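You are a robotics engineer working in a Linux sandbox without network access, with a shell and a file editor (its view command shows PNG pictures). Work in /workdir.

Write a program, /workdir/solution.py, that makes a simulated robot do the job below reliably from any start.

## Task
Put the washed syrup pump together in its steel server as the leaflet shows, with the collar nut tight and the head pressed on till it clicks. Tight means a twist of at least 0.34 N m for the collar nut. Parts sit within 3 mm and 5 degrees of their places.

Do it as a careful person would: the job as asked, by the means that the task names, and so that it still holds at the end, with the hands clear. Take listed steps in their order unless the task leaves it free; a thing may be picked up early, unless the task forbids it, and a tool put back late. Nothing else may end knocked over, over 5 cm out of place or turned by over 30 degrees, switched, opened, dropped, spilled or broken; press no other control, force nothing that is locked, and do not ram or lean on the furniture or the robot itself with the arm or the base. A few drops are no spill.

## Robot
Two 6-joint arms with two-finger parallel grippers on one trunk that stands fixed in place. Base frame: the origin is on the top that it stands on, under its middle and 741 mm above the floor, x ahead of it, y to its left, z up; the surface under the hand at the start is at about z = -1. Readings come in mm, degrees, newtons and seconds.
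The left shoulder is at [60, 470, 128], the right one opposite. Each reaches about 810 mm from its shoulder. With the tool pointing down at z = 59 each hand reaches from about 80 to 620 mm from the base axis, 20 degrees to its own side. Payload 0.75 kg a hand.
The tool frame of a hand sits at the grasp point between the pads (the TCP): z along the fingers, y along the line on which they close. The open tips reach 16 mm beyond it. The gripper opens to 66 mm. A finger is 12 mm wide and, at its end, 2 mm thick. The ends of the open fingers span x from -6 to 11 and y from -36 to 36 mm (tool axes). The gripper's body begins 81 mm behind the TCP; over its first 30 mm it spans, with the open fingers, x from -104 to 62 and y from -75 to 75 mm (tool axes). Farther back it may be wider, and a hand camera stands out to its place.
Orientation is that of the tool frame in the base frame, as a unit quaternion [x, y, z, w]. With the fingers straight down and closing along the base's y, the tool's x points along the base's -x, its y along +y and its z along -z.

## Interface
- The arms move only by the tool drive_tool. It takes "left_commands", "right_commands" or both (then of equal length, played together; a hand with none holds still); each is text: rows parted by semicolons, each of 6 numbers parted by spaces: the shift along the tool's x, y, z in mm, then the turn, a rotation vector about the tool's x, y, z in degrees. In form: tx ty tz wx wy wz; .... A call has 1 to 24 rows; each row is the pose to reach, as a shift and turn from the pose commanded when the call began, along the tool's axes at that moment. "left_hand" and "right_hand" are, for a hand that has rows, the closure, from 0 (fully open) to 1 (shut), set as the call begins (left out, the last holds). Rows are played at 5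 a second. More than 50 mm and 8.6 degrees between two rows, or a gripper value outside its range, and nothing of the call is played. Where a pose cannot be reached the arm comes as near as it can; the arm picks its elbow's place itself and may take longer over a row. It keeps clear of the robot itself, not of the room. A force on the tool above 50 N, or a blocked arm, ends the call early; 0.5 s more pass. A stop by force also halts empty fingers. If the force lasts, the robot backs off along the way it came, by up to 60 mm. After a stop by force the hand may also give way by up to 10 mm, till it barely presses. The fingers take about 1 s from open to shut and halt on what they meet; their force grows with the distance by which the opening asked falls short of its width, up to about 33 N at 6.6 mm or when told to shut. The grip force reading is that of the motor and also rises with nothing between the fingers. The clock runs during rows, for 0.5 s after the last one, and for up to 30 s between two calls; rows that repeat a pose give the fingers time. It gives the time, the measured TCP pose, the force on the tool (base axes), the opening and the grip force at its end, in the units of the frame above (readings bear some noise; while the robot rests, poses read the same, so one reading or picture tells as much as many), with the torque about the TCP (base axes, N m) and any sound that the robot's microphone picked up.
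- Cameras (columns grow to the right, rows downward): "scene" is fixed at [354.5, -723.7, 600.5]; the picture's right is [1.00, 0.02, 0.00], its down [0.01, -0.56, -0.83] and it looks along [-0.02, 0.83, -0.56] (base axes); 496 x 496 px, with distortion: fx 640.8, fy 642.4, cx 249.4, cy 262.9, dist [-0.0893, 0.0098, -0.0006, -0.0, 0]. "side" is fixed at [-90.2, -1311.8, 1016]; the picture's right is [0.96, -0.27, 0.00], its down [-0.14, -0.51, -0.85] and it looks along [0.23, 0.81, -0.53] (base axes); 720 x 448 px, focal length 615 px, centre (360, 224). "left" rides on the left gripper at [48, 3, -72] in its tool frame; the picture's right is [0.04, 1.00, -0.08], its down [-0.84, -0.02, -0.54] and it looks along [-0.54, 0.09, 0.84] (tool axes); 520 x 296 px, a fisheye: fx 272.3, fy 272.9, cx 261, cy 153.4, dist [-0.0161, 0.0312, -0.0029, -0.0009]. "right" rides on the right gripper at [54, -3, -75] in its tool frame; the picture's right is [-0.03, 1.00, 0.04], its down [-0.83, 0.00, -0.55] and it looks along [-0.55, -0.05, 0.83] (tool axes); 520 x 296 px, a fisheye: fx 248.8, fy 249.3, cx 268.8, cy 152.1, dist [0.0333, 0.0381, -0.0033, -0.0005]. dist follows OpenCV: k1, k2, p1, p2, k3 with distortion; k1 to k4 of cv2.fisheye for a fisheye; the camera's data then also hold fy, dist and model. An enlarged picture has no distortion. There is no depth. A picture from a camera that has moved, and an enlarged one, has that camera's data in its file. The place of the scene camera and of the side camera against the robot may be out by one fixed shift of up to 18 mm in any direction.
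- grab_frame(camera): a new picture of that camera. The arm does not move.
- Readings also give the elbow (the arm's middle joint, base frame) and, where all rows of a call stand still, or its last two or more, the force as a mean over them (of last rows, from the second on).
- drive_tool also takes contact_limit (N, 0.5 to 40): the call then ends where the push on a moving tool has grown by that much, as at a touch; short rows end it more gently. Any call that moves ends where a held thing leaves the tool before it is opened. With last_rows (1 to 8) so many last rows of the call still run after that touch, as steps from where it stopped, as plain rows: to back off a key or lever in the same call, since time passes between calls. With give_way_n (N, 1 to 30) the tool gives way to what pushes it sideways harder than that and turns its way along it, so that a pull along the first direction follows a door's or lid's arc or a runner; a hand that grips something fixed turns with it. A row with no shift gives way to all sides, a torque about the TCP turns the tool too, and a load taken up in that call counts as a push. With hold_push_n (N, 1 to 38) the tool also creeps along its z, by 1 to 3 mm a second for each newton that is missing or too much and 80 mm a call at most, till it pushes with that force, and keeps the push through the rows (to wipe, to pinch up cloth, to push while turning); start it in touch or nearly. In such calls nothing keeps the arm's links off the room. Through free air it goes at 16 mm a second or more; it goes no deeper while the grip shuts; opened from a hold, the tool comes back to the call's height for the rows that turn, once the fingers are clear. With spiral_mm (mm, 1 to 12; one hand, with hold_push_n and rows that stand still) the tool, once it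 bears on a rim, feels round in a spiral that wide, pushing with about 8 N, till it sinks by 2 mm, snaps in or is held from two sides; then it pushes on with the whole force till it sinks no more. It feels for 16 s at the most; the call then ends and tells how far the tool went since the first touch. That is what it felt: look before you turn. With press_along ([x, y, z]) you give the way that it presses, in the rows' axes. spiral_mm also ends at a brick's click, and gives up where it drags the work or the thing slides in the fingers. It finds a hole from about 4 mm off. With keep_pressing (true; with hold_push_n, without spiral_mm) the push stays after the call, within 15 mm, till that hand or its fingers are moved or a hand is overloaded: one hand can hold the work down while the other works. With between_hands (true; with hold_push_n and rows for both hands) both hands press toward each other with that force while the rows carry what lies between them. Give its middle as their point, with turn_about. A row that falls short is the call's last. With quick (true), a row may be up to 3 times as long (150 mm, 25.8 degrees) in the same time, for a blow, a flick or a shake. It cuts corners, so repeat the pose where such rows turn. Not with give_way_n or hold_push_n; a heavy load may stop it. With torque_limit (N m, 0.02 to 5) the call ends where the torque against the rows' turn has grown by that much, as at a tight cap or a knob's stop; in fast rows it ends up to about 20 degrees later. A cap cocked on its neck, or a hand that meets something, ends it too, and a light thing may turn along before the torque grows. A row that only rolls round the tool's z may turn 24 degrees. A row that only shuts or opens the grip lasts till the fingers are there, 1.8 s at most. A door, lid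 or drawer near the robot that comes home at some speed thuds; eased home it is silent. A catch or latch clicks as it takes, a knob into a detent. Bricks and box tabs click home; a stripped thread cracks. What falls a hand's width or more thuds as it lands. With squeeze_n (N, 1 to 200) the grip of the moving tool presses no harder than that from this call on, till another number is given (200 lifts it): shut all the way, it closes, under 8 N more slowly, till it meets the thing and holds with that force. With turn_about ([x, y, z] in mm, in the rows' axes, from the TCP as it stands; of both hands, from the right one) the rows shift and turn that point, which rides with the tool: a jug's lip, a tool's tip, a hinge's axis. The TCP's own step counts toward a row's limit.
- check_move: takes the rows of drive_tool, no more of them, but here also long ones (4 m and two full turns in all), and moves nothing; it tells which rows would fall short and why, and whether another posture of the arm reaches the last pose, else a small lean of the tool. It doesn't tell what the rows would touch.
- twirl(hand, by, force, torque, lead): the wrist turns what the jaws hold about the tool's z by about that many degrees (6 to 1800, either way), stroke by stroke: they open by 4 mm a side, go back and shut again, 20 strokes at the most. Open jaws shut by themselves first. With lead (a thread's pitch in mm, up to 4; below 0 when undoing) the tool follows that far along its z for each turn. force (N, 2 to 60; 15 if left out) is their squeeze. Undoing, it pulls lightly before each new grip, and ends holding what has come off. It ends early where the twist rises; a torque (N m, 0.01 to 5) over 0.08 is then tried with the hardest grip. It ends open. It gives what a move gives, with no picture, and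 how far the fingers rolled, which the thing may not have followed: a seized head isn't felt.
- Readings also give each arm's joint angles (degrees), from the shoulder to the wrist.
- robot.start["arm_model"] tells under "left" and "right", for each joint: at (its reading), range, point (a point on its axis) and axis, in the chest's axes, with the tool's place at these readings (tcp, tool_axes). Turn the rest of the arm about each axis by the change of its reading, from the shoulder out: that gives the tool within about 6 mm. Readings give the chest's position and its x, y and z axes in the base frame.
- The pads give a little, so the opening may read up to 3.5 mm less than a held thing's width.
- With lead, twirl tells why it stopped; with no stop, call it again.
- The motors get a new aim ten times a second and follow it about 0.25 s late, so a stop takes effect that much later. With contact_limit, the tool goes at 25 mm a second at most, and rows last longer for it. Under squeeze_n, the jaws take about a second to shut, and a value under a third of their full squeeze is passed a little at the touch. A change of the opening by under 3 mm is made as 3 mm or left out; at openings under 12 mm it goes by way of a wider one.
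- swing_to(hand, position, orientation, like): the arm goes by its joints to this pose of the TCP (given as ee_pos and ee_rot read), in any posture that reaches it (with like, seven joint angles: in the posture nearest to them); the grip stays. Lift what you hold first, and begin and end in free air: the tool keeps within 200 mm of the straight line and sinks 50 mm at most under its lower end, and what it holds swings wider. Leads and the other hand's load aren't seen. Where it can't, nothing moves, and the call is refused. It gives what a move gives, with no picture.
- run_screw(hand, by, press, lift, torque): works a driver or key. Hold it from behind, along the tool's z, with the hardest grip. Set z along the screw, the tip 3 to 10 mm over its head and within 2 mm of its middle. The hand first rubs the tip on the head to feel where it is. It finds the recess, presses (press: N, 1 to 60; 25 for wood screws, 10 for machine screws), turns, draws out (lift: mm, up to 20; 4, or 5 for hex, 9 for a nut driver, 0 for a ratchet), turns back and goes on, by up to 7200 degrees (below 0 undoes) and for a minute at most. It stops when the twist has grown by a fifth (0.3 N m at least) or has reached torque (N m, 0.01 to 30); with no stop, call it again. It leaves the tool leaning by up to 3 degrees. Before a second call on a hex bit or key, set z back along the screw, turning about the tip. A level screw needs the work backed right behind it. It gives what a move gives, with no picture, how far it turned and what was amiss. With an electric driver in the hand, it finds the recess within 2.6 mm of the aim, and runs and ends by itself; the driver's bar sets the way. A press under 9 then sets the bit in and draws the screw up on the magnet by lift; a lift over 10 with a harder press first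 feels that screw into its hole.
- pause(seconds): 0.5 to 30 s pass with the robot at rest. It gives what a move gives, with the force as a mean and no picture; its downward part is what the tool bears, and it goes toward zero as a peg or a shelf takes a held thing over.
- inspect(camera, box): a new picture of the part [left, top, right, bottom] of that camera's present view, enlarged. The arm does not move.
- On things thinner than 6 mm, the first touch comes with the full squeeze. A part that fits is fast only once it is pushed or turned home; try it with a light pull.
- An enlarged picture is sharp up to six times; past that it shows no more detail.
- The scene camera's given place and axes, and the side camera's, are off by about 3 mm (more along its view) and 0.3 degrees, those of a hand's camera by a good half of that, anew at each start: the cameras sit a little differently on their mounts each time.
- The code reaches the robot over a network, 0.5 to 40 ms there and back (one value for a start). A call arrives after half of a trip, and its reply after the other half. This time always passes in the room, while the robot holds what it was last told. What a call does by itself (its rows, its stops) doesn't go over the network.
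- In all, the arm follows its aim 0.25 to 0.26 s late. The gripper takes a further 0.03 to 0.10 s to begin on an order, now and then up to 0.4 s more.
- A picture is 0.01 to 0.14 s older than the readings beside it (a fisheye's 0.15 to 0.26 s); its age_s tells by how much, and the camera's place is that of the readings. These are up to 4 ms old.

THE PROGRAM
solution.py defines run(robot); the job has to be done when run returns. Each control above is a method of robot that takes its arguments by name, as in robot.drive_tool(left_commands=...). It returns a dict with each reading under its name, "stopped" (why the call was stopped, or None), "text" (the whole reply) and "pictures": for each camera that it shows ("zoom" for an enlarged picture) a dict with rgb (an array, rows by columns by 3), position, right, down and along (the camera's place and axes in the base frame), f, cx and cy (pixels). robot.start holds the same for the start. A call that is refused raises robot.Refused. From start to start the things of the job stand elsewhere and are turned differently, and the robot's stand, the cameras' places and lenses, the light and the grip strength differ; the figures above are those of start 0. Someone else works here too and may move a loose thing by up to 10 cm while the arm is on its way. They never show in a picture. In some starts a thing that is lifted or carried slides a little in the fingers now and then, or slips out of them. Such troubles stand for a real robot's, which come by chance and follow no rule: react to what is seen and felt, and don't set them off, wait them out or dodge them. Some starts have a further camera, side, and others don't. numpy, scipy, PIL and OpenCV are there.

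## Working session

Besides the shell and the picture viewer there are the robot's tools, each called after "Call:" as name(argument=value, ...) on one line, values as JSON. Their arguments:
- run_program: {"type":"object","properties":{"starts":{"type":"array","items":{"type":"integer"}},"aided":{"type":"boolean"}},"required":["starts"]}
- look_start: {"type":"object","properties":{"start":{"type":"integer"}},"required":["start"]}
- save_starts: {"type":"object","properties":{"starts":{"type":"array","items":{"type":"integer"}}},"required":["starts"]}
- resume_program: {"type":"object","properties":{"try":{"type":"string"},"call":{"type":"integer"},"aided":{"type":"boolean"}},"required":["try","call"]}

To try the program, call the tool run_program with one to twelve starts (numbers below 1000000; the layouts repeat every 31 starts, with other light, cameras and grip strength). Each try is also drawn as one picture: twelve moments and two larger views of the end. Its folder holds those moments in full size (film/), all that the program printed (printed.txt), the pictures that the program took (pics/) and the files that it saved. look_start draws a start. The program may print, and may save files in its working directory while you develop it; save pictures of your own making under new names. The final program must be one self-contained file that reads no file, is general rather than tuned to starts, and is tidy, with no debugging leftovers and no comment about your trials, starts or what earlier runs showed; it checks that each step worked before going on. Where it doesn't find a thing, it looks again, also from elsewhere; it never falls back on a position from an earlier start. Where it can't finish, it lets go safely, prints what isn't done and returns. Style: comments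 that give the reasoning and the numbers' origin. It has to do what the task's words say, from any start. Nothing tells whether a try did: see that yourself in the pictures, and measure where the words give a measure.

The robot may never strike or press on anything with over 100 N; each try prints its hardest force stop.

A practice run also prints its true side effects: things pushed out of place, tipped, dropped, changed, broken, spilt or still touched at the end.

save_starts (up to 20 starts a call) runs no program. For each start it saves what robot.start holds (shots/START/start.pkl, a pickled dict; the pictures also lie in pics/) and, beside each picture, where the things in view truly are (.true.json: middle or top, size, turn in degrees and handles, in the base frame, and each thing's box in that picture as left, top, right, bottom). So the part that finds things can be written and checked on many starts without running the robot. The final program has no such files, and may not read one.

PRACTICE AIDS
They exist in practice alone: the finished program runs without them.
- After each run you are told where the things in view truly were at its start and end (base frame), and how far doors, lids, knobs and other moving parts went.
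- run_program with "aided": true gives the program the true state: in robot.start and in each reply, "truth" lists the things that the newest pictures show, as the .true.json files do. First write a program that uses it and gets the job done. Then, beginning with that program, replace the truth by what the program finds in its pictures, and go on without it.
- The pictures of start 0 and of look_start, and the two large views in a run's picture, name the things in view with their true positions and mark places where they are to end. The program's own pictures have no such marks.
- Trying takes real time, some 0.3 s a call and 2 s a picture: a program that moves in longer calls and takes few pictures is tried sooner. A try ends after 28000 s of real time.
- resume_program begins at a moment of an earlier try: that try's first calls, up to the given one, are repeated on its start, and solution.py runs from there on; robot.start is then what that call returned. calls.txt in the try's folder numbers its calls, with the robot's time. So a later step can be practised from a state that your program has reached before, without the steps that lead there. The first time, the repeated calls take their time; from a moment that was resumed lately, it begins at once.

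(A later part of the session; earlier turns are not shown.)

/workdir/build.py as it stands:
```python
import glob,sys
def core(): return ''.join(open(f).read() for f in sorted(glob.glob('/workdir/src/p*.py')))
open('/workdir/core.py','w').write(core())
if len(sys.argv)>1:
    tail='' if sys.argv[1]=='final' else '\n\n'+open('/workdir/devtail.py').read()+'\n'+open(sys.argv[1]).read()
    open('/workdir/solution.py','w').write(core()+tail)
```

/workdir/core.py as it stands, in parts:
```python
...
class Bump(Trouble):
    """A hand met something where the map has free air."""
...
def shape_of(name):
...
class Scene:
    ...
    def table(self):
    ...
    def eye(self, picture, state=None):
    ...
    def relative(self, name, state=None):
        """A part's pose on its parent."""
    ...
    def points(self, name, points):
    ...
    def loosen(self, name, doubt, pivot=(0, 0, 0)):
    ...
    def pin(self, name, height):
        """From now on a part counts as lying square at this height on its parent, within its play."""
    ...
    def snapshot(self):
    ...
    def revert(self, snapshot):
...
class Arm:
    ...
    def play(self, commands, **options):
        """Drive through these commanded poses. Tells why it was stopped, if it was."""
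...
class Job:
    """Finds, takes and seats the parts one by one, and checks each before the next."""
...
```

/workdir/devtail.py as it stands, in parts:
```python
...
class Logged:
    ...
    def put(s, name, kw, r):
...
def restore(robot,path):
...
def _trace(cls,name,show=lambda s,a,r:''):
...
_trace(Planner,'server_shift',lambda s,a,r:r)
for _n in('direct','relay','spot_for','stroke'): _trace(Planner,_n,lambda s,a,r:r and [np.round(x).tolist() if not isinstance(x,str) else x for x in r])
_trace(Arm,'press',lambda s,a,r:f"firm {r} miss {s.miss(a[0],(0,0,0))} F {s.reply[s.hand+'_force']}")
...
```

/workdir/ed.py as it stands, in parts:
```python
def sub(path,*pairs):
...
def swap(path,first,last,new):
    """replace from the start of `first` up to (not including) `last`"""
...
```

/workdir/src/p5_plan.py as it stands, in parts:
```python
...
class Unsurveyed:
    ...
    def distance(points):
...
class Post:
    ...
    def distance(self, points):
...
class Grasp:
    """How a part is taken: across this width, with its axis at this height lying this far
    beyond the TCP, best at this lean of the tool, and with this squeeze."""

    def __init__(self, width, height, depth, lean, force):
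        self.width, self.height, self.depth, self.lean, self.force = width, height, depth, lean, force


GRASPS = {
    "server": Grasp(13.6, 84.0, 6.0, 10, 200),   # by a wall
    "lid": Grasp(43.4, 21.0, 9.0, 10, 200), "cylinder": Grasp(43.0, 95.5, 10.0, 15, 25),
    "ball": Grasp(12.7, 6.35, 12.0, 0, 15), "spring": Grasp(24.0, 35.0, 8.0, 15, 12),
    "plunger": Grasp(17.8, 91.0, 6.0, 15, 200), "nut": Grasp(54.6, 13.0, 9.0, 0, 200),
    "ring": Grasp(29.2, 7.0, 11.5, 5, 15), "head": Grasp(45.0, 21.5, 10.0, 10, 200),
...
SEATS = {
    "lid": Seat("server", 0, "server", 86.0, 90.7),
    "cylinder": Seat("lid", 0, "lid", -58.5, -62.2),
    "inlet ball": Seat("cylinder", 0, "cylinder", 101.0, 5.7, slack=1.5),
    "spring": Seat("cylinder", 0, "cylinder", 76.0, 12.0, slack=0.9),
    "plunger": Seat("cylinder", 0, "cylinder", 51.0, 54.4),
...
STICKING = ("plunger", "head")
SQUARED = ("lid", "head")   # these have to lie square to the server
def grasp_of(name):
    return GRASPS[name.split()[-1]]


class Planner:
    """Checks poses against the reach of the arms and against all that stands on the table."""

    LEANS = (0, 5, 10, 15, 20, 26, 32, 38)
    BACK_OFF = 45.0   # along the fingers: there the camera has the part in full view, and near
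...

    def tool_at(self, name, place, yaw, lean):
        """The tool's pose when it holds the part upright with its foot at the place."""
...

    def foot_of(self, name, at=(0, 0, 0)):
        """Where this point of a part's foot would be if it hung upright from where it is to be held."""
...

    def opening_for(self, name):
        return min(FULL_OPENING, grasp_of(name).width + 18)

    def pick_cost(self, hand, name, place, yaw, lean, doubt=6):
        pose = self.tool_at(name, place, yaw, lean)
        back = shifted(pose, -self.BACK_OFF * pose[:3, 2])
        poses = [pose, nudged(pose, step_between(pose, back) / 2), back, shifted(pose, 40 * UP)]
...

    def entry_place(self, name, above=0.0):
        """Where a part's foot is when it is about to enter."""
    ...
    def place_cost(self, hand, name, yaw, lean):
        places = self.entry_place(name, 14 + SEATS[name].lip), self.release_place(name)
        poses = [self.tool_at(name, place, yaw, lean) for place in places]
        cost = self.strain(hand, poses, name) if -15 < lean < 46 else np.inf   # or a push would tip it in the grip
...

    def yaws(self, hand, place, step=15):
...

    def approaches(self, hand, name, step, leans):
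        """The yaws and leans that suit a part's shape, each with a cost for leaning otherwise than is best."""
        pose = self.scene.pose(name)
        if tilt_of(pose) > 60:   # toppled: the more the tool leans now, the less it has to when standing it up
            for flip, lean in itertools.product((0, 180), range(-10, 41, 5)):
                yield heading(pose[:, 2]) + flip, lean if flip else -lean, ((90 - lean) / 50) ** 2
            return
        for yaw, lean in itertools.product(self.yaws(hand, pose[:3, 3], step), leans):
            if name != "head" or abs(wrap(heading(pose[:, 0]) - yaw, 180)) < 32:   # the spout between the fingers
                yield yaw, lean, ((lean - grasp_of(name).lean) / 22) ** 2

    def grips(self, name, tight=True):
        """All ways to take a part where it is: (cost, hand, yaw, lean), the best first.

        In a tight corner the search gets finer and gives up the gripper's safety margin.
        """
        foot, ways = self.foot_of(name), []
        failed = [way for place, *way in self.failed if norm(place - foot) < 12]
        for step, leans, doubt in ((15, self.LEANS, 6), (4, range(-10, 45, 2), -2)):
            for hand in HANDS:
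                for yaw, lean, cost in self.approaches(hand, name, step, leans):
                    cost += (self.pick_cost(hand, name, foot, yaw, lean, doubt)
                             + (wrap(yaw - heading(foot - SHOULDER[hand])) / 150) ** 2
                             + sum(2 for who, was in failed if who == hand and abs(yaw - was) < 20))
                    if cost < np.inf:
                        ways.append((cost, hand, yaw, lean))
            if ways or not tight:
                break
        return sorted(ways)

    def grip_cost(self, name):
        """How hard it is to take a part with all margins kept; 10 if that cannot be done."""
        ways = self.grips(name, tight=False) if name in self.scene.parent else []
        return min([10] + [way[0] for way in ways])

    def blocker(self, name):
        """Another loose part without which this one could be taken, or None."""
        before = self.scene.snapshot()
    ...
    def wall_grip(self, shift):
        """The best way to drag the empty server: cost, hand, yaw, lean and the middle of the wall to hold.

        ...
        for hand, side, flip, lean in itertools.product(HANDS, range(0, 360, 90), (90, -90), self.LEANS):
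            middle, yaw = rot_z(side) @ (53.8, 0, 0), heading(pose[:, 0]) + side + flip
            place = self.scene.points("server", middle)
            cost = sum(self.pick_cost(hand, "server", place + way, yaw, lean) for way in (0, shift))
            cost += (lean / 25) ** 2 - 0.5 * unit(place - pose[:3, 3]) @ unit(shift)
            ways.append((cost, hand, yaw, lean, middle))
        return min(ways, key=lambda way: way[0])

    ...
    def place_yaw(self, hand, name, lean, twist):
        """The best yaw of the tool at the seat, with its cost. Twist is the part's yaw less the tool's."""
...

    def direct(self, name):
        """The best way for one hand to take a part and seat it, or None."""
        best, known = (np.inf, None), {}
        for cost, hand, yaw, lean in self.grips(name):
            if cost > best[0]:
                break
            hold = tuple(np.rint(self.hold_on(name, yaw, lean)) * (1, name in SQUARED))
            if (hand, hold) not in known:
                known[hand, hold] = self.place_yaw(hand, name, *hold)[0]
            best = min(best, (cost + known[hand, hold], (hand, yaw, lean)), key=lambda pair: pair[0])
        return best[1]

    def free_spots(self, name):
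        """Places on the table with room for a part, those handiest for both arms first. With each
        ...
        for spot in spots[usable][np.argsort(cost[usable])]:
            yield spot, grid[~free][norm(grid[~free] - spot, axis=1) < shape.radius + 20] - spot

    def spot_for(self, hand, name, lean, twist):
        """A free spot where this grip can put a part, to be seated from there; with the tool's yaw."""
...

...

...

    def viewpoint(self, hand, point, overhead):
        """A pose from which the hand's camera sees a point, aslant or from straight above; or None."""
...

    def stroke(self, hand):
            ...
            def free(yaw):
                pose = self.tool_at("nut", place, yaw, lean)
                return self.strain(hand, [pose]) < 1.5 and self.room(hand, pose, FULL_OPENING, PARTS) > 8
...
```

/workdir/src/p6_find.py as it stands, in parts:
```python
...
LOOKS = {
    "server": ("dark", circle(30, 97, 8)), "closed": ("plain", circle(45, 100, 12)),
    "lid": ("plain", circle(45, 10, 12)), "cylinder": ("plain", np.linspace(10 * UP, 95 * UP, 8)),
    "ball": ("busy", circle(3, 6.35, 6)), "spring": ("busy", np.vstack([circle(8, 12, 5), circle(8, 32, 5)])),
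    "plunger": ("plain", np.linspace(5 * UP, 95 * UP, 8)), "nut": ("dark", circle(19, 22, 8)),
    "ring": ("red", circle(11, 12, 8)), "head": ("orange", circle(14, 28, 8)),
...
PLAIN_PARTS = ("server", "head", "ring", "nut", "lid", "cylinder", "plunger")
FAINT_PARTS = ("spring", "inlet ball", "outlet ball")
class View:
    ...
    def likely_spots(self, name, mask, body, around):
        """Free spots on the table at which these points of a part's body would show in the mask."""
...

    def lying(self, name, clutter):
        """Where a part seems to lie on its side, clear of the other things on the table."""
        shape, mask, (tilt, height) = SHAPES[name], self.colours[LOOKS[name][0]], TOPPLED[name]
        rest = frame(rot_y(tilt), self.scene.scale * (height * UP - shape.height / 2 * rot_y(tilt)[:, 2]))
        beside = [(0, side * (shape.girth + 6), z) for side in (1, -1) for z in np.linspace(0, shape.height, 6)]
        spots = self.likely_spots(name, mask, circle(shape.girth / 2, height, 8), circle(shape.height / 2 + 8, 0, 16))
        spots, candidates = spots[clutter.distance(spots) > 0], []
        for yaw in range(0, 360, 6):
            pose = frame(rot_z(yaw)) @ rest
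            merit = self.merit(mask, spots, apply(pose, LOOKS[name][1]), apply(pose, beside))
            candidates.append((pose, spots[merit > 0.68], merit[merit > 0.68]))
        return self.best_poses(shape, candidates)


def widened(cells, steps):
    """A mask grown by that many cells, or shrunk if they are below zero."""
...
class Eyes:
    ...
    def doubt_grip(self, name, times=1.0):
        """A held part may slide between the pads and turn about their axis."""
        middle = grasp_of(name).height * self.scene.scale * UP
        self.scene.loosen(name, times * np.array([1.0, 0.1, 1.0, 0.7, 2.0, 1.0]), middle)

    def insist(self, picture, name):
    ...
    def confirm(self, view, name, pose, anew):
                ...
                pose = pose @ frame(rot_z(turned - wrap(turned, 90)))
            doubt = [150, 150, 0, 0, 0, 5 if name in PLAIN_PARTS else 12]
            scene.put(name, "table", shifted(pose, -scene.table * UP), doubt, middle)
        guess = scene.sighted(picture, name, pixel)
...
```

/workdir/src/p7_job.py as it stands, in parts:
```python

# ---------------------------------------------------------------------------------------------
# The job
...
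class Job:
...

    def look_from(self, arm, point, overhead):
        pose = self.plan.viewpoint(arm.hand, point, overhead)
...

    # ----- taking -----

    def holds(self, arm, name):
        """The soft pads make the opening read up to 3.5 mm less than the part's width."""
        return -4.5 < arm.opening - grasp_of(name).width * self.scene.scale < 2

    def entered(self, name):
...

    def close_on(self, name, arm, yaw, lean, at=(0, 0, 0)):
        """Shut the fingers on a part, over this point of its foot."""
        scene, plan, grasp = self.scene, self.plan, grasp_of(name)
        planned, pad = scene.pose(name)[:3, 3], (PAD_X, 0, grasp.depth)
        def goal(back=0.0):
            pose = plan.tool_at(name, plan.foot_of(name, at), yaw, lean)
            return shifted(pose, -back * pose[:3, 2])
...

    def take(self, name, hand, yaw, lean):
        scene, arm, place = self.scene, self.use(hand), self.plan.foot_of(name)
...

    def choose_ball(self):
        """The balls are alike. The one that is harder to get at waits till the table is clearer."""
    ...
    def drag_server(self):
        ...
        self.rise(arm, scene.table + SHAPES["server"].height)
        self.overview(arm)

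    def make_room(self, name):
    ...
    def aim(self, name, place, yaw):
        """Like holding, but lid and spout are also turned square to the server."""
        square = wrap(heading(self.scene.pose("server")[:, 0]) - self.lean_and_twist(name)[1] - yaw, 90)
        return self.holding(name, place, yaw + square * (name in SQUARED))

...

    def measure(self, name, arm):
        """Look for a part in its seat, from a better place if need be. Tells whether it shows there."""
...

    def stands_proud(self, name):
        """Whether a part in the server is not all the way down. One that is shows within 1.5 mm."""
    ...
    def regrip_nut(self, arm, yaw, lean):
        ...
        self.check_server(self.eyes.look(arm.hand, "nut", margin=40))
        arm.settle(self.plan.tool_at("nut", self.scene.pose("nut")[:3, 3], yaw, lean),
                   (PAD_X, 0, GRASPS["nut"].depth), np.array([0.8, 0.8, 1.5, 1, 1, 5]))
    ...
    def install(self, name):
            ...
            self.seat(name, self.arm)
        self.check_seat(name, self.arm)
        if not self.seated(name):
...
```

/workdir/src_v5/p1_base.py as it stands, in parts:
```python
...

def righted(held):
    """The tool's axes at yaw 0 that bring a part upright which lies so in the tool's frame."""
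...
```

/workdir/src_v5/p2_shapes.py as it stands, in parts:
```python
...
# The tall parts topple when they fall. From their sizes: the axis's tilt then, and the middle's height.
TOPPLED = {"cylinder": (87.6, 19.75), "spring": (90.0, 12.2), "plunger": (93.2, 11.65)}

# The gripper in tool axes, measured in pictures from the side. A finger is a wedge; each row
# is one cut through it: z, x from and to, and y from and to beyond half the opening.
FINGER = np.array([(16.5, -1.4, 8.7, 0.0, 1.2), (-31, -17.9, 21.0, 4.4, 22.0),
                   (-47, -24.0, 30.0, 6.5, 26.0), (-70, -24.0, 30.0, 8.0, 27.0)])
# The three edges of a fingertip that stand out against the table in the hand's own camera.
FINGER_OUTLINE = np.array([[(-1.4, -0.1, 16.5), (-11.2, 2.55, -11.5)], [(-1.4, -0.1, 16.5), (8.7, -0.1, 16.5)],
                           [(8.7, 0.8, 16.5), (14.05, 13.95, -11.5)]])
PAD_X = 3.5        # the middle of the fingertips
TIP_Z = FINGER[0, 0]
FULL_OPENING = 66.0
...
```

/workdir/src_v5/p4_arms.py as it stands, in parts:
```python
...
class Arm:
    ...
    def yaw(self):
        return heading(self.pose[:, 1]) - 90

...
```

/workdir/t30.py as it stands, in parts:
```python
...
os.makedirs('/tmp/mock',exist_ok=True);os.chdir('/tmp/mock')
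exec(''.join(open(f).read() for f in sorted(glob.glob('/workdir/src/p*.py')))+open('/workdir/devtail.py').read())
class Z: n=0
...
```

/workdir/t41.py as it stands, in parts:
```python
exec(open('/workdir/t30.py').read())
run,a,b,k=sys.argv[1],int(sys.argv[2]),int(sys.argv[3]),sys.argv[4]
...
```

```bash
cd /workdir && python3 t33.py 037_start67 041_start67 037_start65 | cut -c1-230; grep -n "twist_home\|stroke" runs/041_start67/dev.txt; python3 t39.py 041_start67 425 500 | cut -c1-125 | sed 's/\[[0-9-]*, [0-9-]*, 111\]//'
```

```text
037_start67 free [0.07, -0.01, -0.01, 0.07, 0.02, 0.02, -0.02, 0.03, 0.06, 0.04, 0.02, 0.05, 0.04, 0.0, 0.05, 0.0, 0.04, 0.03, 0.04, 0.03, 0.01, 0.03, 0.03, 0.02, 0.02, 0.02, 0.03, 0.04, -0.01, 0.02, 0.02, 0.01, 0.01, 0.03, 0.01, 
  M 10 28 36 32 30 30 33 29 18 24 5 -3 2 27 31 41 40 39 33 42 41 37 34 38 29 37 | F 11.9 grip 31.4 lid -18.0 nut -19.0 rel -15.0
  M -1 23 27 32 34 34 35 39 43 40 43 51 47 46 63 | F 17.2 grip 31.9 lid -13.0 nut -14.0 rel -16.0
041_start67 free [0.01, 0.0, 0.07, 0.04, 0.04, 0.04, -0.01, 0.01, 0.04, 0.05, 0.1, 0.06, 0.02, 0.0, 0.04, 0.04, 0.05, 0.07, 0.03, 0.06, 0.06, 0.08, 0.06, 0.02, 0.04, 0.04, 0.03, 0.04, 0.03, 0.06, 0.02, 0.08, 0.06, 0.07, 0.04, 0.08
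  M 13 27 33 32 38 39 44 33 29 27 20 | F 15.7 grip 31.9 lid -5.0 nut -6.0 rel -14.0
  M 11 43 23 38 32 39 27 24 16 8 | F 15.2 grip 31.7 lid -4.0 nut -4.0 rel -15.0
  M 24 41 41 41 43 43 44 47 54 | F 16.5 grip 30.9 lid -9.0 nut -9.0 rel -15.0
037_start65 free [0.1, 0.05, 0.07, 0.07, 0.04, 0.08, 0.07, 0.07, 0.06, 0.06, 0.04, 0.03, 0.08, 0.04, 0.03, 0.04, 0.07, 0.07, 0.06, 0.07, 0.07, 0.08, 0.03, 0.04, 0.06, 0.05, 0.06, 0.06, 0.04, 0.06, 0.19, 0.1, 0.16, 0.08]
  M -3 6 5 4 9 6 10 6 6 7 8 6 6 8 9 10 6 4 7 5 10 11 6 8 4 6 | F 18.3 grip 32.7 lid 0.0 nut -35.0 rel 69.0
  M 5 37 28 26 29 33 34 38 34 40 40 37 41 48 37 45 52 48 50 49 52 45 53 54 51 | F 17.3 grip 33.4 lid -28.0 nut -31.0 rel 171.0
167:#341 stroke right [0, 112.0, -68.0] 
186:#465 twist_home M [0.16, -0.06, 0.02] 
192:#494 twist_home M [-0.06, -0.13, -0.05] 
199:#521 twist_home M [-0.03, 0.03, 0.04] 
425 4 yaw -243 z 123.2 F [3, 0, 1] M [-0.04, 0.12, 0.0] o 65.9 g 0.1 S 85@[252, -382, 40]t0 L -95 N -167@[252, -381, 113]t0  
426 5 yaw -243 z 123.2 F [1, 1, 1] M [-0.07, -0.01, 0.03] o 52.2 g 31.5 S 85@[252, -382, 40]t0 L -95 N -167@[252, -381, 113]t
427 10 yaw 86 z 122.8 F [-6, -3, 10] M [-0.01, 0.48, 0.02] o 52.2 g 31.7 S 85@[252, -382, 40]t0 L -95 N 161@[252, -381, 113]t
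428 10 yaw 55 z 122.4 F [-7, -5, 7] M [0.09, 0.12, 0.08] o 51.8 g 31.5 S 85@[252, -381, 40]t0 L -95 N 129@[253, -381, 112]t0 
429 10 yaw 24 z 122.1 F [-8, -6, 9] M [-0.3, 0.12, 0.06] o 51.4 g 30.1 S 85@[252, -381, 40]t0 L -95 N 97@[253, -380, 112]t0  
430 10 yaw -8 z 121.5 F [-8, -6, 7] M [-0.28, 0.18, 0.07] o 51.4 g 30.0 S 84@[253, -380, 40]t0 L -96 N 65@[254, -379, 112]t0 
431 10 yaw -39 z 121.4 F [2, -2, 7] M [0.07, -0.19, 0.04] o 51.4 g 29.1 S 84@[253, -380, 40]t0 L -96 N 33@[254, -379, 112]t0 
432 8 yaw -62 z 121.0 F [0, -2, 5] M [0.06, -0.41, 0.08] o 51.4 g 29.2 S 84@[254, -380, 40]t0 L -96 N 10@[254, -379, 112]t0  
433 2 yaw -62 z 121.0 F [-1, -1, 4] M [-0.01, -0.2, -0.01] o 51.4 g 30.0 S 84@[254, -380, 40]t0 L -96 N 10@[254, -379, 112]t0
434 5 yaw -63 z 121.0 F [1, 1, 0] M [-0.04, 0.03, 0.0] o 65.9 g 0.0 S 84@[254, -380, 40]t0 L -96 N 10@[254, -379, 112]t0  
435 24 yaw -243 z 120.5 F [3, 3, 0] M [-0.01, 0.0, 0.04] o 65.9 g 0.0 S 84@[254, -380, 40]t0 L -96 N 10@[254, -379, 112]t0  
436 2 yaw -243 z 120.5 F [5, 1, -1] M [-0.01, -0.02, -0.03] o 65.9 g 0.0 S 84@[254, -380, 40]t0 L -96 N 10@[254, -379, 112]t0
437 inspect
438 4 yaw -243 z 121.7 F [-4, -1, -1] M [0.04, -0.03, -0.01] o 65.9 g 0.1 S 84@[254, -380, 40]t0 L -96 N 10@[254, -379, 112]t
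439 5 yaw -243 z 121.6 F [-4, -3, 0] M [0.12, -0.15, 0.0] o 51.4 g 32.0 S 84@[254, -380, 40]t0 L -96 N 10@[254, -379, 112]t0 
440 10 yaw 86 z 121.4 F [-5, -6, 8] M [-0.1, 0.31, 0.01] o 51.4 g 31.3 S 84@[254, -380, 40]t0 L -96 N -21@[254, -379, 112]t0 
441 10 yaw 55 z 121.2 F [-7, -4, 9] M [-0.28, 0.12, 0.05] o 51.4 g 31.4 S 84@[254, -379, 40]t0 L -96 N -53@t0
442 10 yaw 23 z 120.8 F [-8, -3, 6] M [-0.38, 0.03, 0.02] o 51.1 g 31.2 S 84@[255, -378, 40]t0 L -96 N -85@t0
443 10 yaw -7 z 120.2 F [-1, -1, 2] M [0.19, -0.02, -0.05] o 51.1 g 31.5 S 79@[256, -377, 40]t0 L -102 N -115@[256, -377, 111
444 2 yaw -6 z 120.3 F [-1, -1, 3] M [0.21, -0.08, -0.04] o 51.1 g 30.9 S 79@[256, -377, 40]t0 L -102 N -115@
445 5 yaw -6 z 120.3 F [0, -1, 0] M [0.09, -0.04, -0.03] o 65.9 g 0.0 S 79@[256, -377, 40]t0 L -102 N -115@t0
446 10 yaw 48 z 118.3 F [3, 2, 0] M [0.01, -0.09, 0.0] o 65.9 g 0.1 S 79@[256, -377, 40]t0 L -102 N -115@t0  
447 inspect
448 4 yaw 47 z 121.6 F [0, -1, -3] M [0.1, -0.12, 0.01] o 65.9 g 0.0 S 79@[256, -377, 40]t0 L -102 N -115@t0 
449 4 yaw 47 z 121.6 F [1, 0, -3] M [0.03, -0.11, 0.0] o 65.9 g 0.0 S 79@[256, -377, 40]t0 L -102 N -115@t0  
450 5 yaw 48 z 121.7 F [1, 0, -1] M [0.03, -0.19, 0.03] o 52.2 g 32.1 S 79@[256, -377, 40]t0 L -102 N -115@t0
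451 2 yaw 48 z 121.7 F [0, 1, 0] M [-0.08, 0.23, 0.07] o 52.2 g 31.0 S 79@[256, -377, 40]t0 L -102 N -115@t0 
452 2 yaw 48 z 121.6 F [0, -1, 8] M [-0.04, 0.29, 0.11] o 52.2 g 31.8 S 78@[257, -377, 40]t0 L -102 N -115@t0
453 2 yaw 48 z 121.5 F [-1, 0, 13] M [0.0, 0.37, 0.13] o 52.2 g 31.9 S 78@[257, -377, 40]t0 L -102 N -115@t0 
454 2 yaw 48 z 121.4 F [0, -1, 15] M [0.11, 0.38, 0.13] o 52.2 g 31.9 S 78@[257, -377, 40]t0 L -102 N -115@t0
455 3 yaw 47 z 121.4 F [0, 0, 8] M [0.07, 0.23, 0.27] o 52.2 g 32.0 S 78@[257, -377, 40]t0 L -102 N -115@t0  
456 3 yaw 46 z 121.3 F [-2, -2, 10] M [0.14, 0.36, 0.33] o 52.2 g 31.7 S 77@[258, -376, 40]t0 L -103 N -117@t
457 3 yaw 45 z 121.2 F [-1, 0, 7] M [-0.02, 0.2, 0.32] o 52.2 g 32.3 S 77@[258, -376, 40]t0 L -104 N -118@t0 
458 3 yaw 43 z 120.6 F [-2, 0, 20] M [-0.06, 0.29, 0.38] o 52.2 g 32.0 S 75@[259, -376, 40]t0 L -105 N -119@t
459 3 yaw 42 z 120.1 F [-1, 1, 15] M [-0.05, 0.26, 0.39] o 52.5 g 31.9 S 74@[260, -376, 40]t0 L -106 N -120@t
460 3 yaw 41 z 119.8 F [-3, 1, 17] M [-0.1, 0.26, 0.44] o 52.5 g 31.9 S 74@[260, -376, 40]t0 L -107 N -121@t0
461 3 yaw 39 z 117.7 F [-2, 0, 20] M [-0.03, 0.23, 0.33] o 52.5 g 31.9 S 74@[260, -376, 40]t0 L -107 N -121@t
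462 3 yaw 37 z 116.7 F [-1, 0, 19] M [-0.03, 0.29, 0.29] o 52.5 g 32.0 S 74@[260, -376, 40]t0 L -107 N -121@t
463 3 yaw 35 z 115.2 F [-3, 0, 20] M [0.0, 0.25, 0.27] o 52.5 g 31.9 S 74@[260, -376, 40]t0 L -107 N -121@t0 
464 3 yaw 33 z 114.1 F [-2, -1, 20] M [-0.09, 0.25, 0.2] o 52.5 g 31.9 S 74@[260, -376, 40]t0 L -107 N -121@t
465 2 yaw 33 z 114.0 F [1, 2, 3] M [0.16, -0.06, 0.02] o 52.5 g 31.9 S 74@[260, -376, 40]t0 L -107 N -121@t0 
466 2 yaw 33 z 114.0 F [2, 0, 3] M [0.17, -0.05, 0.01] o 52.5 g 31.8 S 74@[260, -376, 40]t0 L -107 N -121@t0 
467 5 yaw 33 z 113.9 F [1, 0, -1] M [0.05, -0.09, -0.02] o 65.9 g 0.1 S 74@[260, -376, 40]t0 L -107 N -121@t0
468 14 yaw -243 z 113.8 F [-1, -1, 0] M [-0.01, 0.0, -0.02] o 65.9 g 0.2 S 74@[260, -376, 40]t0 L -107 N -121@[260, -376, 111
469 inspect
470 4 yaw -243 z 120.8 F [-3, -2, -2] M [0.09, -0.13, -0.03] o 65.9 g 0.1 S 74@[260, -376, 40]t0 L -107 N -121@[260, -376, 11
471 4 yaw -243 z 120.7 F [-2, -1, -2] M [0.1, -0.08, 0.0] o 65.9 g 0.0 S 74@[260, -376, 40]t0 L -107 N -121@t
472 5 yaw -243 z 121.1 F [-3, -4, 0] M [0.15, -0.28, 0.02] o 52.2 g 31.7 S 74@[260, -376, 40]t0 L -107 N -121@[260, -376, 111
473 10 yaw 87 z 119.6 F [-2, -2, 1] M [0.04, 0.19, 0.22] o 51.1 g 27.6 S 52@[261, -375, 40]t0 L -129 N -143@t
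474 2 yaw 87 z 119.6 F [1, -1, 1] M [0.27, 0.04, 0.04] o 51.1 g 27.4 S 52@[261, -375, 40]t0 L -128 N -143@t0 
475 5 yaw 87 z 119.6 F [0, 0, -1] M [0.03, -0.16, 0.0] o 65.9 g 0.1 S 52@[261, -375, 40]t0 L -128 N -143@t0  
476 8 yaw 48 z 120.4 F [-3, -1, -2] M [-0.03, -0.01, 0.03] o 65.9 g 0.0 S 52@[261, -375, 40]t0 L -128 N -143@
477 inspect
478 4 yaw 47 z 121.1 F [1, 0, -4] M [0.08, -0.11, -0.06] o 65.9 g 0.1 S 52@[261, -375, 40]t0 L -128 N -143@t0
479 4 yaw 47 z 121.9 F [1, 0, -2] M [0.01, 0.07, 0.01] o 65.9 g 0.1 S 52@[261, -375, 40]t0 L -128 N -143@t0  
480 5 yaw 47 z 122.0 F [0, 0, 0] M [0.08, 0.0, -0.01] o 52.5 g 32.2 S 52@[261, -375, 40]t0 L -128 N -143@t0  
481 2 yaw 47 z 121.8 F [-1, -1, 3] M [0.18, 0.39, 0.02] o 52.5 g 32.5 S 52@[261, -375, 40]t0 L -128 N -143@t0
482 2 yaw 47 z 121.5 F [-1, -1, 9] M [0.01, 0.33, 0.09] o 52.5 g 31.7 S 52@[261, -375, 40]t0 L -128 N -143@t0
483 2 yaw 47 z 121.5 F [0, 0, 10] M [-0.05, 0.37, 0.13] o 52.5 g 32.1 S 52@[261, -375, 40]t0 L -128 N -143@t0
484 2 yaw 47 z 121.4 F [0, 0, 12] M [-0.02, 0.09, 0.11] o 52.5 g 31.7 S 52@[261, -375, 40]t0 L -128 N -143@t0
485 3 yaw 47 z 121.4 F [-1, 0, 12] M [0.01, 0.09, 0.43] o 52.5 g 32.3 S 52@[261, -375, 40]t0 L -128 N -143@t0
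486 3 yaw 45 z 121.3 F [2, 1, 6] M [-0.01, 0.17, 0.23] o 52.5 g 32.6 S 51@[262, -375, 40]t0 L -130 N -145@t0 
487 3 yaw 44 z 121.1 F [-1, -1, 13] M [0.04, 0.28, 0.38] o 52.5 g 31.8 S 50@[262, -374, 40]t0 L -131 N -146@t
488 3 yaw 43 z 121.0 F [-1, 0, 17] M [-0.06, 0.29, 0.32] o 52.5 g 32.3 S 49@[263, -374, 40]t0 L -132 N -147@t
489 3 yaw 41 z 120.0 F [0, 1, 16] M [-0.02, 0.13, 0.39] o 52.5 g 32.1 S 49@[263, -374, 40]t0 L -132 N -147@t0
490 3 yaw 39 z 118.7 F [-3, 0, 18] M [-0.13, 0.27, 0.27] o 52.5 g 31.7 S 49@[263, -374, 40]t0 L -132 N -147@t
491 3 yaw 38 z 117.4 F [-3, -1, 17] M [-0.06, 0.27, 0.24] o 52.5 g 31.9 S 49@[263, -374, 40]t0 L -132 N -147@
492 3 yaw 36 z 116.4 F [-2, 0, 19] M [-0.1, 0.25, 0.16] o 52.5 g 31.8 S 49@[263, -374, 40]t0 L -132 N -147@t0
493 3 yaw 34 z 114.6 F [-4, -2, 20] M [-0.06, 0.26, 0.08] o 52.5 g 32.6 S 49@[263, -374, 40]t0 L -132 N -147@
494 2 yaw 34 z 114.6 F [-2, 2, 6] M [-0.06, -0.13, -0.05] o 52.5 g 32.1 S 49@[263, -374, 40]t0 L -132 N -147@
495 2 yaw 34 z 114.6 F [-1, 2, 6] M [-0.03, -0.08, 0.01] o 52.5 g 32.6 S 49@[263, -374, 40]t0 L -132 N -147@t
496 5 yaw 34 z 114.6 F [2, 2, 2] M [-0.08, 0.1, 0.03] o 65.5 g 0.0 S 49@[263, -374, 40]t0 L -132 N -147@t0  
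497 14 yaw -243 z 114.3 F [-3, -2, -2] M [0.01, -0.15, 0.0] o 65.5 g 0.1 S 49@[263, -374, 40]t0 L -132 N -147@[263, -374, 111
498 inspect
499 4 yaw -243 z 120.6 F [-2, -2, -2] M [0.05, -0.13, -0.01] o 65.5 g 0.0 S 49@[263, -374, 40]t0 L -132 N -147@[263, -374, 11
500 5 yaw -243 z 120.8 F [-2, -1, 0] M [-0.05, -0.04, -0.01] o 51.4 g 31.1 S 49@[263, -374, 40]t0 L -131 N -146@[262, -374, 1
```

```bash
cd /workdir && rm -rf src_v5 && cp -r src src_v5 && python3 - <<'E'
from ed import *
swap('src/p1_base.py','def righted(held):','# ------',
'''def yaw_of(axes):
    return heading(axes[:, 1]) - 90


def holder(held, stand=np.eye(4)):
    """The tool's pose, at yaw 0 in the frame stand, at which a part that it holds so stands on that frame."""
    up = held[:3, 2]
    ahead = unit(np.cross((0, 1, 0), up))
    return stand @ frame([ahead, np.cross(up, ahead), up]) @ frame(position=-held[:3, 3])


def lean_and_twist(held):
    """The tool's lean when a part that it holds so is upright, and the part's yaw less the tool's."""
    pose = holder(held)
    return heading((-pose[2, 2], pose[0, 2])), heading(pose @ held[:, 0])


''')
sub('src/p2_shapes.py',
'''"plunger": (93.2, 11.65)}

''','''"plunger": (93.2, 11.65)}


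def toppled(name, scale, side=1):
    """The pose of a part that lies with its middle over the origin and its top toward this side of x."""
    tilt, height = TOPPLED[name]
    axes = rot_y(side * tilt)
    return frame(axes, scale * (height * UP - SHAPES[name].height / 2 * axes[:, 2]))


''')
sub('src/p4_arms.py',"return heading(self.pose[:, 1]) - 90","return yaw_of(self.pose)")
sub('src/p5_plan.py',
'''    beyond the TCP, best at this lean of the tool, and with this squeeze."""

    def __init__(self, width, height, depth, lean, force):
        self.width, self.height, self.depth, self.lean, self.force = width, height, depth, lean, force
''','''    beyond the TCP, best at this lean of the tool, and with this squeeze. Lower down it may have a waist."""

    def __init__(self, width, height, depth, lean, force, waist=None):
        self.width, self.height, self.depth, self.lean, self.force = width, height, depth, lean, force
        self.waist = waist or width
''',
'Grasp(43.0, 95.5, 10.0, 15, 25)','Grasp(43.0, 95.5, 10.0, 15, 25, waist=35.3)',
'''    return GRASPS[name.split()[-1]]
''','''    return GRASPS[name.split()[-1]]


def pinched(name, held):
    """The point of a held part's axis that lies between the pads."""
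    return apply(inverse(held), (PAD_X, 0, grasp_of(name).depth)) * UP
''',
"poses = [self.tool_at(name, place, yaw, lean) for place in places]","poses = [self.tool_at(name, place, pointing_down(yaw, lean)) for place in places]",
'''pose = self.tool_at("nut", place, yaw, lean)''','''pose = self.tool_at("nut", place, pointing_down(yaw, lean))''',
'''    def pick_cost(self, hand, name, place, yaw, lean, doubt=6):
        pose = self.tool_at(name, place, yaw, lean)
''','''    def pick_cost(self, hand, name, pose, doubt=6):
        """How hard it is to come to this pose with open fingers, and to lift a part from there."""
''',
'''cost, hand, yaw, lean and the middle of the wall to hold.''','''cost, hand, tool axes and the middle of the wall to hold.''',
'''            middle, yaw = rot_z(side) @ (53.8, 0, 0), heading(pose[:, 0]) + side + flip
''','''            middle, axes = rot_z(side) @ (53.8, 0, 0), pointing_down(heading(pose[:, 0]) + side + flip, lean)
''',
'''cost = sum(self.pick_cost(hand, "server", place + way, yaw, lean) for way in (0, shift))''',
'''cost = sum(self.pick_cost(hand, "server", self.tool_at("server", place + way, axes)) for way in (0, shift))''',
"ways.append((cost, hand, yaw, lean, middle))","ways.append((cost, hand, axes, middle))",
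)
swap('src/p5_plan.py','    def tool_at(','    def opening_for',
'''    def tool_at(self, name, place, axes):
        """The tool's pose when it holds the part upright with its foot at the place. Its tips stay off the table."""
        grasp = grasp_of(name)
        pose = frame(axes, place + grasp.height * self.scene.scale * UP - axes @ (PAD_X, 0, grasp.depth))
        tips = np.vstack([finger_corners(self.opening_for(name), side)[0] for side in (1, -1)])
        return shifted(pose, max(0, self.scene.table + 1.5 - apply(pose, tips)[:, 2].min()) * UP)

    def tool_on(self, name, axes, at):
        """The tool's pose for taking a part where it is, this far (in the part's axes) from the usual point."""
        up = grasp_of(name).height * UP
        return self.tool_at(name, self.scene.points(name, at + up) - self.scene.scale * up, axes)

    def hold_on(self, name, axes, at):
        """The part's pose in the tool's frame once it is taken so."""
        return inverse(self.tool_on(name, axes, at)) @ self.scene.pose(name)

''')
swap('src/p5_plan.py','    def approaches(','    def grip_cost',
'''    def approaches(self, hand, name, step, leans):
        """The tool axes and points that suit a part's shape, each with a cost for not being the best."""
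        pose, grasp = self.scene.pose(name), grasp_of(name)
        if tilt_of(pose) < 60:
            for yaw, lean in itertools.product(self.yaws(hand, pose[:3, 3], step), leans):
                if name != "head" or abs(wrap(heading(pose[:, 0]) - yaw, 180)) < 32:   # the spout between the fingers
                    yield pointing_down(yaw, lean), 0 * UP, ((lean - grasp.lean) / 22) ** 2
            return
        # Toppled, it is the easier to stand up the nearer its top it is held, and the more the tool leans
        # that way. The tool may also roll round it, as long as the upper fingertip gets past its axis.
        most = np.degrees(np.arcsin(2 * (TOPPLED[name][1] - 8) / self.opening_for(name)))
        for flip, lean, roll, down in itertools.product((0, 180), range(-30, 41, 10), np.linspace(-most, most, 5),
                                                        np.arange(0, grasp.height - 15, 24)):
            axes = turn(roll * pose[:3, 2]) @ pointing_down(heading(pose[:, 2]) + flip, lean if flip else -lean)
            yield axes, -down * UP, ((90 - lean) / 60) ** 2 + (roll / 25) ** 2 + down / 40

    def grips(self, name, tight=True):
        """All ways to take a part where it is: (cost, hand, axes, point), the best first.

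        In a tight corner the search gets finer and gives up the gripper's safety margin.
        """
        ways = []
        for step, leans, doubt in ((15, self.LEANS, 6), (4, range(-10, 45, 2), -2)):
            for hand in HANDS:
                for axes, at, cost in self.approaches(hand, name, step, leans):
                    pose = self.tool_on(name, axes, at)
                    cost += (self.pick_cost(hand, name, pose, doubt)
                             + (wrap(yaw_of(pose) - heading(pose[:3, 3] - SHOULDER[hand])) / 150) ** 2
                             + sum(2 for who, was in self.failed if who == hand
                                   and norm((pose - was)[:3, 3]) < 15 and abs(wrap(yaw_of(pose) - yaw_of(was))) < 20))
                    if cost < np.inf:
                        ways.append((cost, hand, axes, at))
            if ways or not tight:
                break
        return sorted(ways, key=lambda way: way[0])

''')
swap('src/p5_plan.py','    def direct(','    def free_spots',
'''    def direct(self, name):
        """The best way for one hand to take a part and seat it, or None."""
        best, known = (np.inf, None), {}
        for cost, hand, *way in self.grips(name):
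            if cost > best[0]:
                break
            hold = tuple(np.rint(lean_and_twist(self.hold_on(name, *way))) * (1, name in SQUARED))
            if (hand, hold) not in known:
                known[hand, hold] = self.place_yaw(hand, name, *hold)[0]
            best = min(best, (cost + known[hand, hold], (hand, *way)), key=lambda pair: pair[0])
        return best[1]

''')
sub('src/p5_plan.py',
"yield spot, grid[~free][norm(grid[~free] - spot, axis=1) < shape.radius + 20] - spot",
"yield spot, grid[~free][norm(grid[~free] - spot, axis=1) < max(shape.radius, shape.height / 2) + 20]")
swap('src/p5_plan.py','    def spot_for(','    def viewpoint',
'''    def stand_for(self, hand, name, held):
        """Where on the table to put a part that is held so, to be seated from there; or None.

        A toppled part that this grip cannot stand up is laid where a better grip can be had.
        """
        scene, lean = self.scene, lean_and_twist(held)[0]

        def rated(spot, around, yaw, lying):
            rest = toppled(name, scene.scale, np.sign(lean)) if lying else np.eye(4)
            stand = frame(rot_z(yaw), (*spot[:2], 0)) @ rest
            pose = shifted(holder(held, stand), scene.table * UP)
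            gap = shape_of(name).distance(apply(inverse(pose @ held), around + 10 * UP)).min(initial=20)
            if gap < 7:
                return np.inf, stand
            outward = heading(spot - SHOULDER[hand])
            askew = wrap(heading(-stand[:, 2]) - outward) / 50 if lying else (yaw - outward) / 150
            return self.pick_cost(hand, name, pose) + 10 / gap + askew ** 2, stand

        before = scene.snapshot()
        try:
            for lying in (False, True) if name in TOPPLED and abs(lean) > 45 else (False,):
                for spot, around in itertools.islice(self.free_spots(name), 70):
                    least, stand = min((rated(spot, around, yaw, lying) for yaw in self.yaws(hand, spot)),
                                       key=lambda pair: pair[0])
                    scene.put(name, "table", holder(held, stand) @ held, [0] * 6)
                    if least < np.inf and (self.grip_cost(name) < 2.5 if lying else self.direct(name)):
                        return stand
        finally:
            scene.revert(before)
        return None

    def relay(self, name):
        """The best way to take a part that has to go by a free spot, or None."""
        tried = set()
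        for _, hand, *way in self.grips(name):
            held = self.hold_on(name, *way)
            kind = hand, round(lean_and_twist(held)[0])
            if kind not in tried and self.stand_for(hand, name, held) is not None:
                return hand, *way
            tried.add(kind)
        return None

''')
swap('src/p6_find.py','    def lying(','def widened',
'''    def lying(self, name, clutter):
        """Where a part seems to lie on its side. The bulk of the other things is left out, since some look like it."""
        shape, mask, rest = SHAPES[name], self.colours[LOOKS[name][0]], toppled(name, self.scene.scale)
        beside = [(0, side * (shape.girth + 6), z) for side in (1, -1) for z in np.linspace(0, shape.height, 6)]
        middle = circle(shape.girth / 2, TOPPLED[name][1], 8)
        spots = self.likely_spots(name, mask, middle, circle(shape.height / 2 + 8, 0, 16))
        spots, candidates = spots[clutter.distance(spots) > -10], []
        for yaw in range(0, 360, 6):
            pose = frame(rot_z(yaw)) @ rest
            merit = self.merit(mask, spots, apply(pose, LOOKS[name][1]), apply(pose, beside))
            candidates.append((pose, spots[merit > 0.68], merit[merit > 0.68]))
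        return self.best_poses(shape, candidates)


''')
sub('src/p6_find.py',
'''        middle = grasp_of(name).height * self.scene.scale * UP
        self.scene.loosen(name, times * np.array([1.0, 0.1, 1.0, 0.7, 2.0, 1.0]), middle)
''','''        middle = pinched(name, self.scene.relative(name))
        self.scene.loosen(name, times * np.array([1.0, 0.1, 1.0, 0.7, 2.0, 1.0]), middle)
''',
'''            doubt = [150, 150, 0, 0, 0, 5 if name in PLAIN_PARTS else 12]
''','''            propped = 3.0 * (tilt_of(pose) > 60)   # a toppled part may lie with one end on something low
            doubt = [150, 150, propped, propped, propped, 5 if name in PLAIN_PARTS else 12]
''')
sub('src/p7_job.py',
'''        return -4.5 < arm.opening - grasp_of(name).width * self.scene.scale < 2
''','''        grasp, scale = grasp_of(name), self.scene.scale
        return grasp.waist * scale - 4.5 < arm.opening < grasp.width * scale + 2
''',
'''    def close_on(self, name, arm, yaw, lean, at=(0, 0, 0)):
        """Shut the fingers on a part, over this point of its foot."""
''','''    def close_on(self, name, arm, axes, at):
        """Go to a part and shut the fingers on it."""
''',
"pose = plan.tool_at(name, plan.foot_of(name, at), yaw, lean)","pose = plan.tool_on(name, axes, at)",
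'''self.plan.tool_at("nut", self.scene.pose("nut")[:3, 3], yaw, lean),''','''self.plan.tool_at("nut", self.scene.pose("nut")[:3, 3], pointing_down(yaw, lean)),''',
'''        """Like holding, but lid and spout are also turned square to the server."""
''','''        """The tool's pose at which the held part is upright at the place; lid and spout square to the server."""
''',
"return self.holding(name, place, yaw + square * (name in SQUARED))","return holder(self.scene.relative(name), frame(rot_z(yaw + square * (name in SQUARED)), place))",
)
swap('src/p7_job.py','    def take(','    def choose_ball',
'''    def take(self, name, hand, *way):
        scene, arm, planned = self.scene, self.use(hand), self.plan.tool_on(name, *way)
        try:
            self.close_on(name, arm, *way)
        except Trouble:
            self.plan.failed.append((hand, planned))
            raise
        held = inverse(arm.pose) @ scene.pose(name)
        held[1, 3] -= apply(held, pinched(name, held))[1]   # the fingers centre it
        droop = tilt_of(scene.pose(name)) / 10   # a part that lay may swing down between the pads
        scene.put(name, arm.hand, held, [1.2, 0.3, 1.2, 1.2, 2.5 + droop, 1.5], pinched(name, held))
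        if not self.entered(name):
            arm.glide(shifted(arm.pose, 30 * UP), step=12)
        self.behold(arm, name)

    def lean_and_twist(self, name):
        return lean_and_twist(self.scene.relative(name))

    def check_grip(self, arm, name):
        self.eyes.doubt_grip(name)
        self.behold(arm, name)

    def set_down(self, name, arm):
        """Put the held part on a free spot, for the other hand or for another grip."""
        scene, stand = self.scene, self.plan.stand_for(arm.hand, name, self.scene.relative(name))
        if stand is None:
            raise Trouble(f"no place to put the {name} down")

        def goal(height):
            return shifted(holder(scene.relative(name), stand), (scene.table + height) * UP)

        self.travel(arm, goal(25))
        self.eyes.search(self.eyes.view(arm.hand), [])
        self.check_grip(arm, name)
        arm.glide(goal(6), step=10)
        arm.settle(goal(4), scene.relative(name)[:3, 3], np.array([3, 3, 2, 1, 1, 4.0]))
        arm.press(goal(-4), 7)
        arm.relax()
        level = holder(scene.relative(name), stand) @ scene.relative(name)
        pose = nudged(level, step_between(level, scene.pose(name)) * (1, 1, 0, 0, 0, 1))
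        arm.grip(self.plan.opening_for(name))
        scene.put(name, "table", pose, [2, 2, 0, 0, 0, 3])
        self.rise(arm, self.eyes.skin(name)[:, 2].max())
        self.behold(arm, name)

''')
swap('src/p7_job.py','    def look_from(','    # ----- taking',
'''    def look_from(self, point, overhead):
        """Bring a camera to where it sees a point, best that of the hand at work."""
        for hand in sorted(HANDS, key=lambda hand: hand != self.arm.hand):
            pose = self.plan.viewpoint(hand, point, overhead)
            if pose is not None:
                self.use(hand).grip(FULL_OPENING)
                self.travel(self.arm, pose)
                return

    def overview(self):
        """Go to where the whole server shows, and fit it with all that is in it."""
        stack = self.scene.stack("server")
        top = self.eyes.skin(*stack)[:, 2].max() - self.scene.table
        self.look_from(self.scene.points("server", (top + SHAPES["server"].height) / 2 * UP), overhead=False)
        self.check_server(self.eyes.look(self.arm.hand, *(name for name in stack if name in PLAIN_PARTS)))

''')
swap('src/p7_job.py','    def measure(','    def stands_proud',
'''    def measure(self, name):
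        """Look for a part in its seat, from a better place if need be. Tells whether it shows there."""
        if name in FAINT_PARTS:
            self.look_from(self.plan.entry_place(name), overhead=True)
            self.scene.loosen(name, [1, 1, 0, 0, 0, 0])
            fits = self.eyes.look(self.arm.hand, name, SEATS[name].mouth)
            self.check_server(fits)
            return bool(fits[name])
        self.eyes.see_all(self.eyes.view(self.arm.hand).picture)
        if name != "nut" and self.eyes.look(self.arm.hand, name)[name].sure:   # the nut may have turned the server
            return True
        if name in STICKING:
            self.scene.loosen(name, [0, 0, 15, 0, 0, 0])
        self.overview()
        return bool(self.eyes.look(self.arm.hand, name)[name])

    def check_seat(self, name):
        scene, seat, expected, hand = self.scene, SEATS[name], self.scene.relative(name), self.arm.hand
        if not self.measure(name) and not self.find(name):
            # It was let go in its seat, so glare or a dark bore may hide it.
            print(f"The {name} shows neither in its seat nor on the table; it is taken to be in.")
            scene.put(name, seat.parent, expected, [1, 1, 1, 0, 0, 0])
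        if name in STICKING and scene.parent[name] == seat.parent and self.stands_proud(name):
            self.press_on_top(name, self.use(hand))
            self.measure(name)
        if name in scene.PLAY and self.seated(name):
            scene.pin(name, self.NUT_HOME if name == "nut" else seat.rest)

''')
sub('src/p7_job.py',"        self.overview(arm)\n","        self.overview()\n","self.check_seat(name, self.arm)","self.check_seat(name)")
sub('devtail.py',"for _n in('direct','relay','spot_for','stroke'): _trace(Planner,_n,lambda s,a,r:r and [np.round(x).tolist() if not isinstance(x,str) else x for x in r])",
"""def _way(r): return r and (r[0],round(yaw_of(r[1])),round(180-tilt_of(r[1])),round(r[2][2]))
for _n in('direct','relay'): _trace(Planner,_n,lambda s,a,r:_way(r))
_trace(Planner,'stroke',lambda s,a,r:np.round(r))
_trace(Planner,'stand_for',lambda s,a,r:None if r is None else (r[:3,3].round(),round(yaw_of(r)),round(tilt_of(r))))""")
E
awk 'length>120{print FILENAME":"FNR": "length}' src/*.py; grep -n "foot_of\|spot_for\|righted\|self.holding" src/*.py
cat > t42.py <<'E'
"""share of toppled poses with a feasible relay"""
exec(open('/workdir/t30.py').read().replace('/src/',"/"+__import__('os').environ.get('SRC','src')+"/").replace("open('/workdir/devtail.py').read()","open('/workdir/devtail.py').read().replace('stand_for',os.environ.get('SF','stand_for')).replace('_way(r))','0)')"))
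rng=np.random.default_rng(1);name=sys.argv[1];out=[]
for run in sys.argv[2:]:
    job=restore(None,f'{run}/ck_{name}.pkl');sc=job.scene;job.plan.failed=[];home=sc.pose(name)[:3,3]*(1,1,0);sh=shape_of(name);k=0;line=[]
    tilt,h=TOPPLED[name];rest=frame(rot_y(tilt),sc.scale*(h*UP-sh.height/2*rot_y(tilt)[:,2]))
    while k<5:
        a,b=rng.uniform(0,360,2);pose=frame(rot_z(b),home+rot_z(a)@(rng.uniform(30,110),0,0))@rest
        sc.put(name,'table',pose,[0]*6)
        if job.plan.distance(job.eyes.skin(name),[name]).min()<0: continue
        k+=1;t=time.time();w=job.plan.relay(name);s='-'
        if not w and job.plan.blocker(name): s='B'
        if w and hasattr(job.plan,'stand_for'):
            st=job.plan.stand_for(w[0],name,job.plan.hold_on(name,*w[1:]));s=('L' if tilt_of(st)>45 else 'U')+f'{-w[2][2]:.0f}'
        elif w: s='U'
        line.append(f'{s}({time.time()-t:.0f}s)');out.append(s[0])
    print(run[-3:],*line,flush=True)
print(name,{c:out.count(c) for c in 'ULB-'})
E
nproc; R="041_start65 041_start67 041_start94 041_start95 041_start99 041_start101 041_start102 041_start104 041_start105"; (timeout 560 python3 t42.py cylinder $R > /tmp/new.txt 2>&1 &) ; SRC=src_v5 SF=spot_for timeout 560 python3 t42.py cylinder $R | tail -1; sleep 5; cat /tmp/new.txt
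```

```text
2Traceback (most recent call last):
  File "/workdir/t42.py", line 11, in <module>
    k+=1;t=time.time();w=job.plan.relay(name);s='-'
                         ~~~~~~~~~~~~~~^^^^^^
  File "<string>", line 2549, in g
  File "<string>", line 1404, in relay
  File "<string>", line 2551, in g
  File "<string>", line 2567, in <lambda>
TypeError: tuple indices must be integers or slices, not tuple
```

```bash
cd /workdir && sed -i "s/.replace('_way(r))','0)')/.replace('_way(r))','0)').replace('None if r is None else (r','None if 1 else (r')/" t42.py && R="041_start65 041_start67 041_start94 041_start95 041_start99 041_start101 041_start102 041_start104 041_start105"; SRC=src_v5 SF=spot_for timeout 560 python3 t42.py cylinder $R | tail -1; sleep 5; cat /tmp/new.txt
```

```text
cylinder {'U': 35, 'L': 0, 'B': 0, '-': 10}
t65 U0(10s) U0(9s) L48(16s) U0(8s) U0(9s)
t67 U0(9s) U0(8s) U0(8s) U0(7s) U0(9s)
```

```bash
cd /workdir && sleep 200; cat /tmp/new.txt; ps aux | grep t42 | head -3 | cut -c1-150
```

```text
t65 U0(10s) U0(9s) L48(16s) U0(8s) U0(9s)
t67 U0(9s) U0(8s) U0(8s) U0(7s) U0(9s)
t94 U0(10s) U0(9s) U0(9s) U0(8s) U0(10s)
t95 U0(11s) U0(11s) U0(11s) U0(11s) U0(11s)
t99 L24(18s) U24(12s) U0(9s) U0(10s) L48(15s)
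101 L72(20s) U0(9s) -(10s) U0(9s) L48(18s)
agent     9082  0.0  0.0   7696  3280 ?        S    18:15   0:00 timeout 560 python3 t42.py cylinder 041_start65 041_start67 041_start94 041_start95 0
agent     9132  0.0  0.0   4320  2688 ?        S    18:20   0:00 grep t42
```

```bash
cd /workdir && timeout 400 python3 mock.py 041_start94 034_start42; cat /tmp/new.txt | tail -4; cat > e15.py <<'E'
# forced drops, except where the run has a real one
_init=Job.survey
DROP=[]
def survey(self):
    _init(self)
    if norm(self.scene.pose('cylinder')[:2,3]-(439,-37))>20: DROP.extend(['cylinder','plunger'])
Job.survey=survey
_fetch=Job.bring
def bring(self,name,arm):
    if name in DROP:
        DROP.remove(name)
        self.rise(arm,0,70)
        o=min(66,arm.opening+8)
        arm.play([shifted(arm.command,np.array([6,5,0])*k) for k in (1,2,3,3,3,3)],**{arm.hand+'_hand':1-o/66})
        arm.grip(0)
        raise Bump('dropped')
    return _fetch(self,name,arm)
Job.bring=bring
_run=run
def run(robot): _run(Logged(robot))
E
python3 build.py e15.py; rm -rf runs/034_start4[13568] runs/039_*
```

```text
DONE calls 523 cpu 103 z 88.0 off [0. 0.] tilt 0.0 yaw -0.0
041_start94 bad 0 t 105 relays [] ['left [   0.   36. -144.]']
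DONE calls 529 cpu 158 z 88.0 off [0. 0.] tilt 0.0 yaw 0.0
034_start42 bad 0 t 55 relays ['lid'] ['right [  0. 136. -44.]']
102 U0(7s) L24(18s) U0(8s) U0(8s) U0(8s)
104 U0(9s) U0(12s) U0(9s) U0(9s) U0(9s)
105 U0(7s) U0(7s) L24(16s) L72(19s) L0(16s)
cylinder {'U': 35, 'L': 9, 'B': 0, '-': 1}
```

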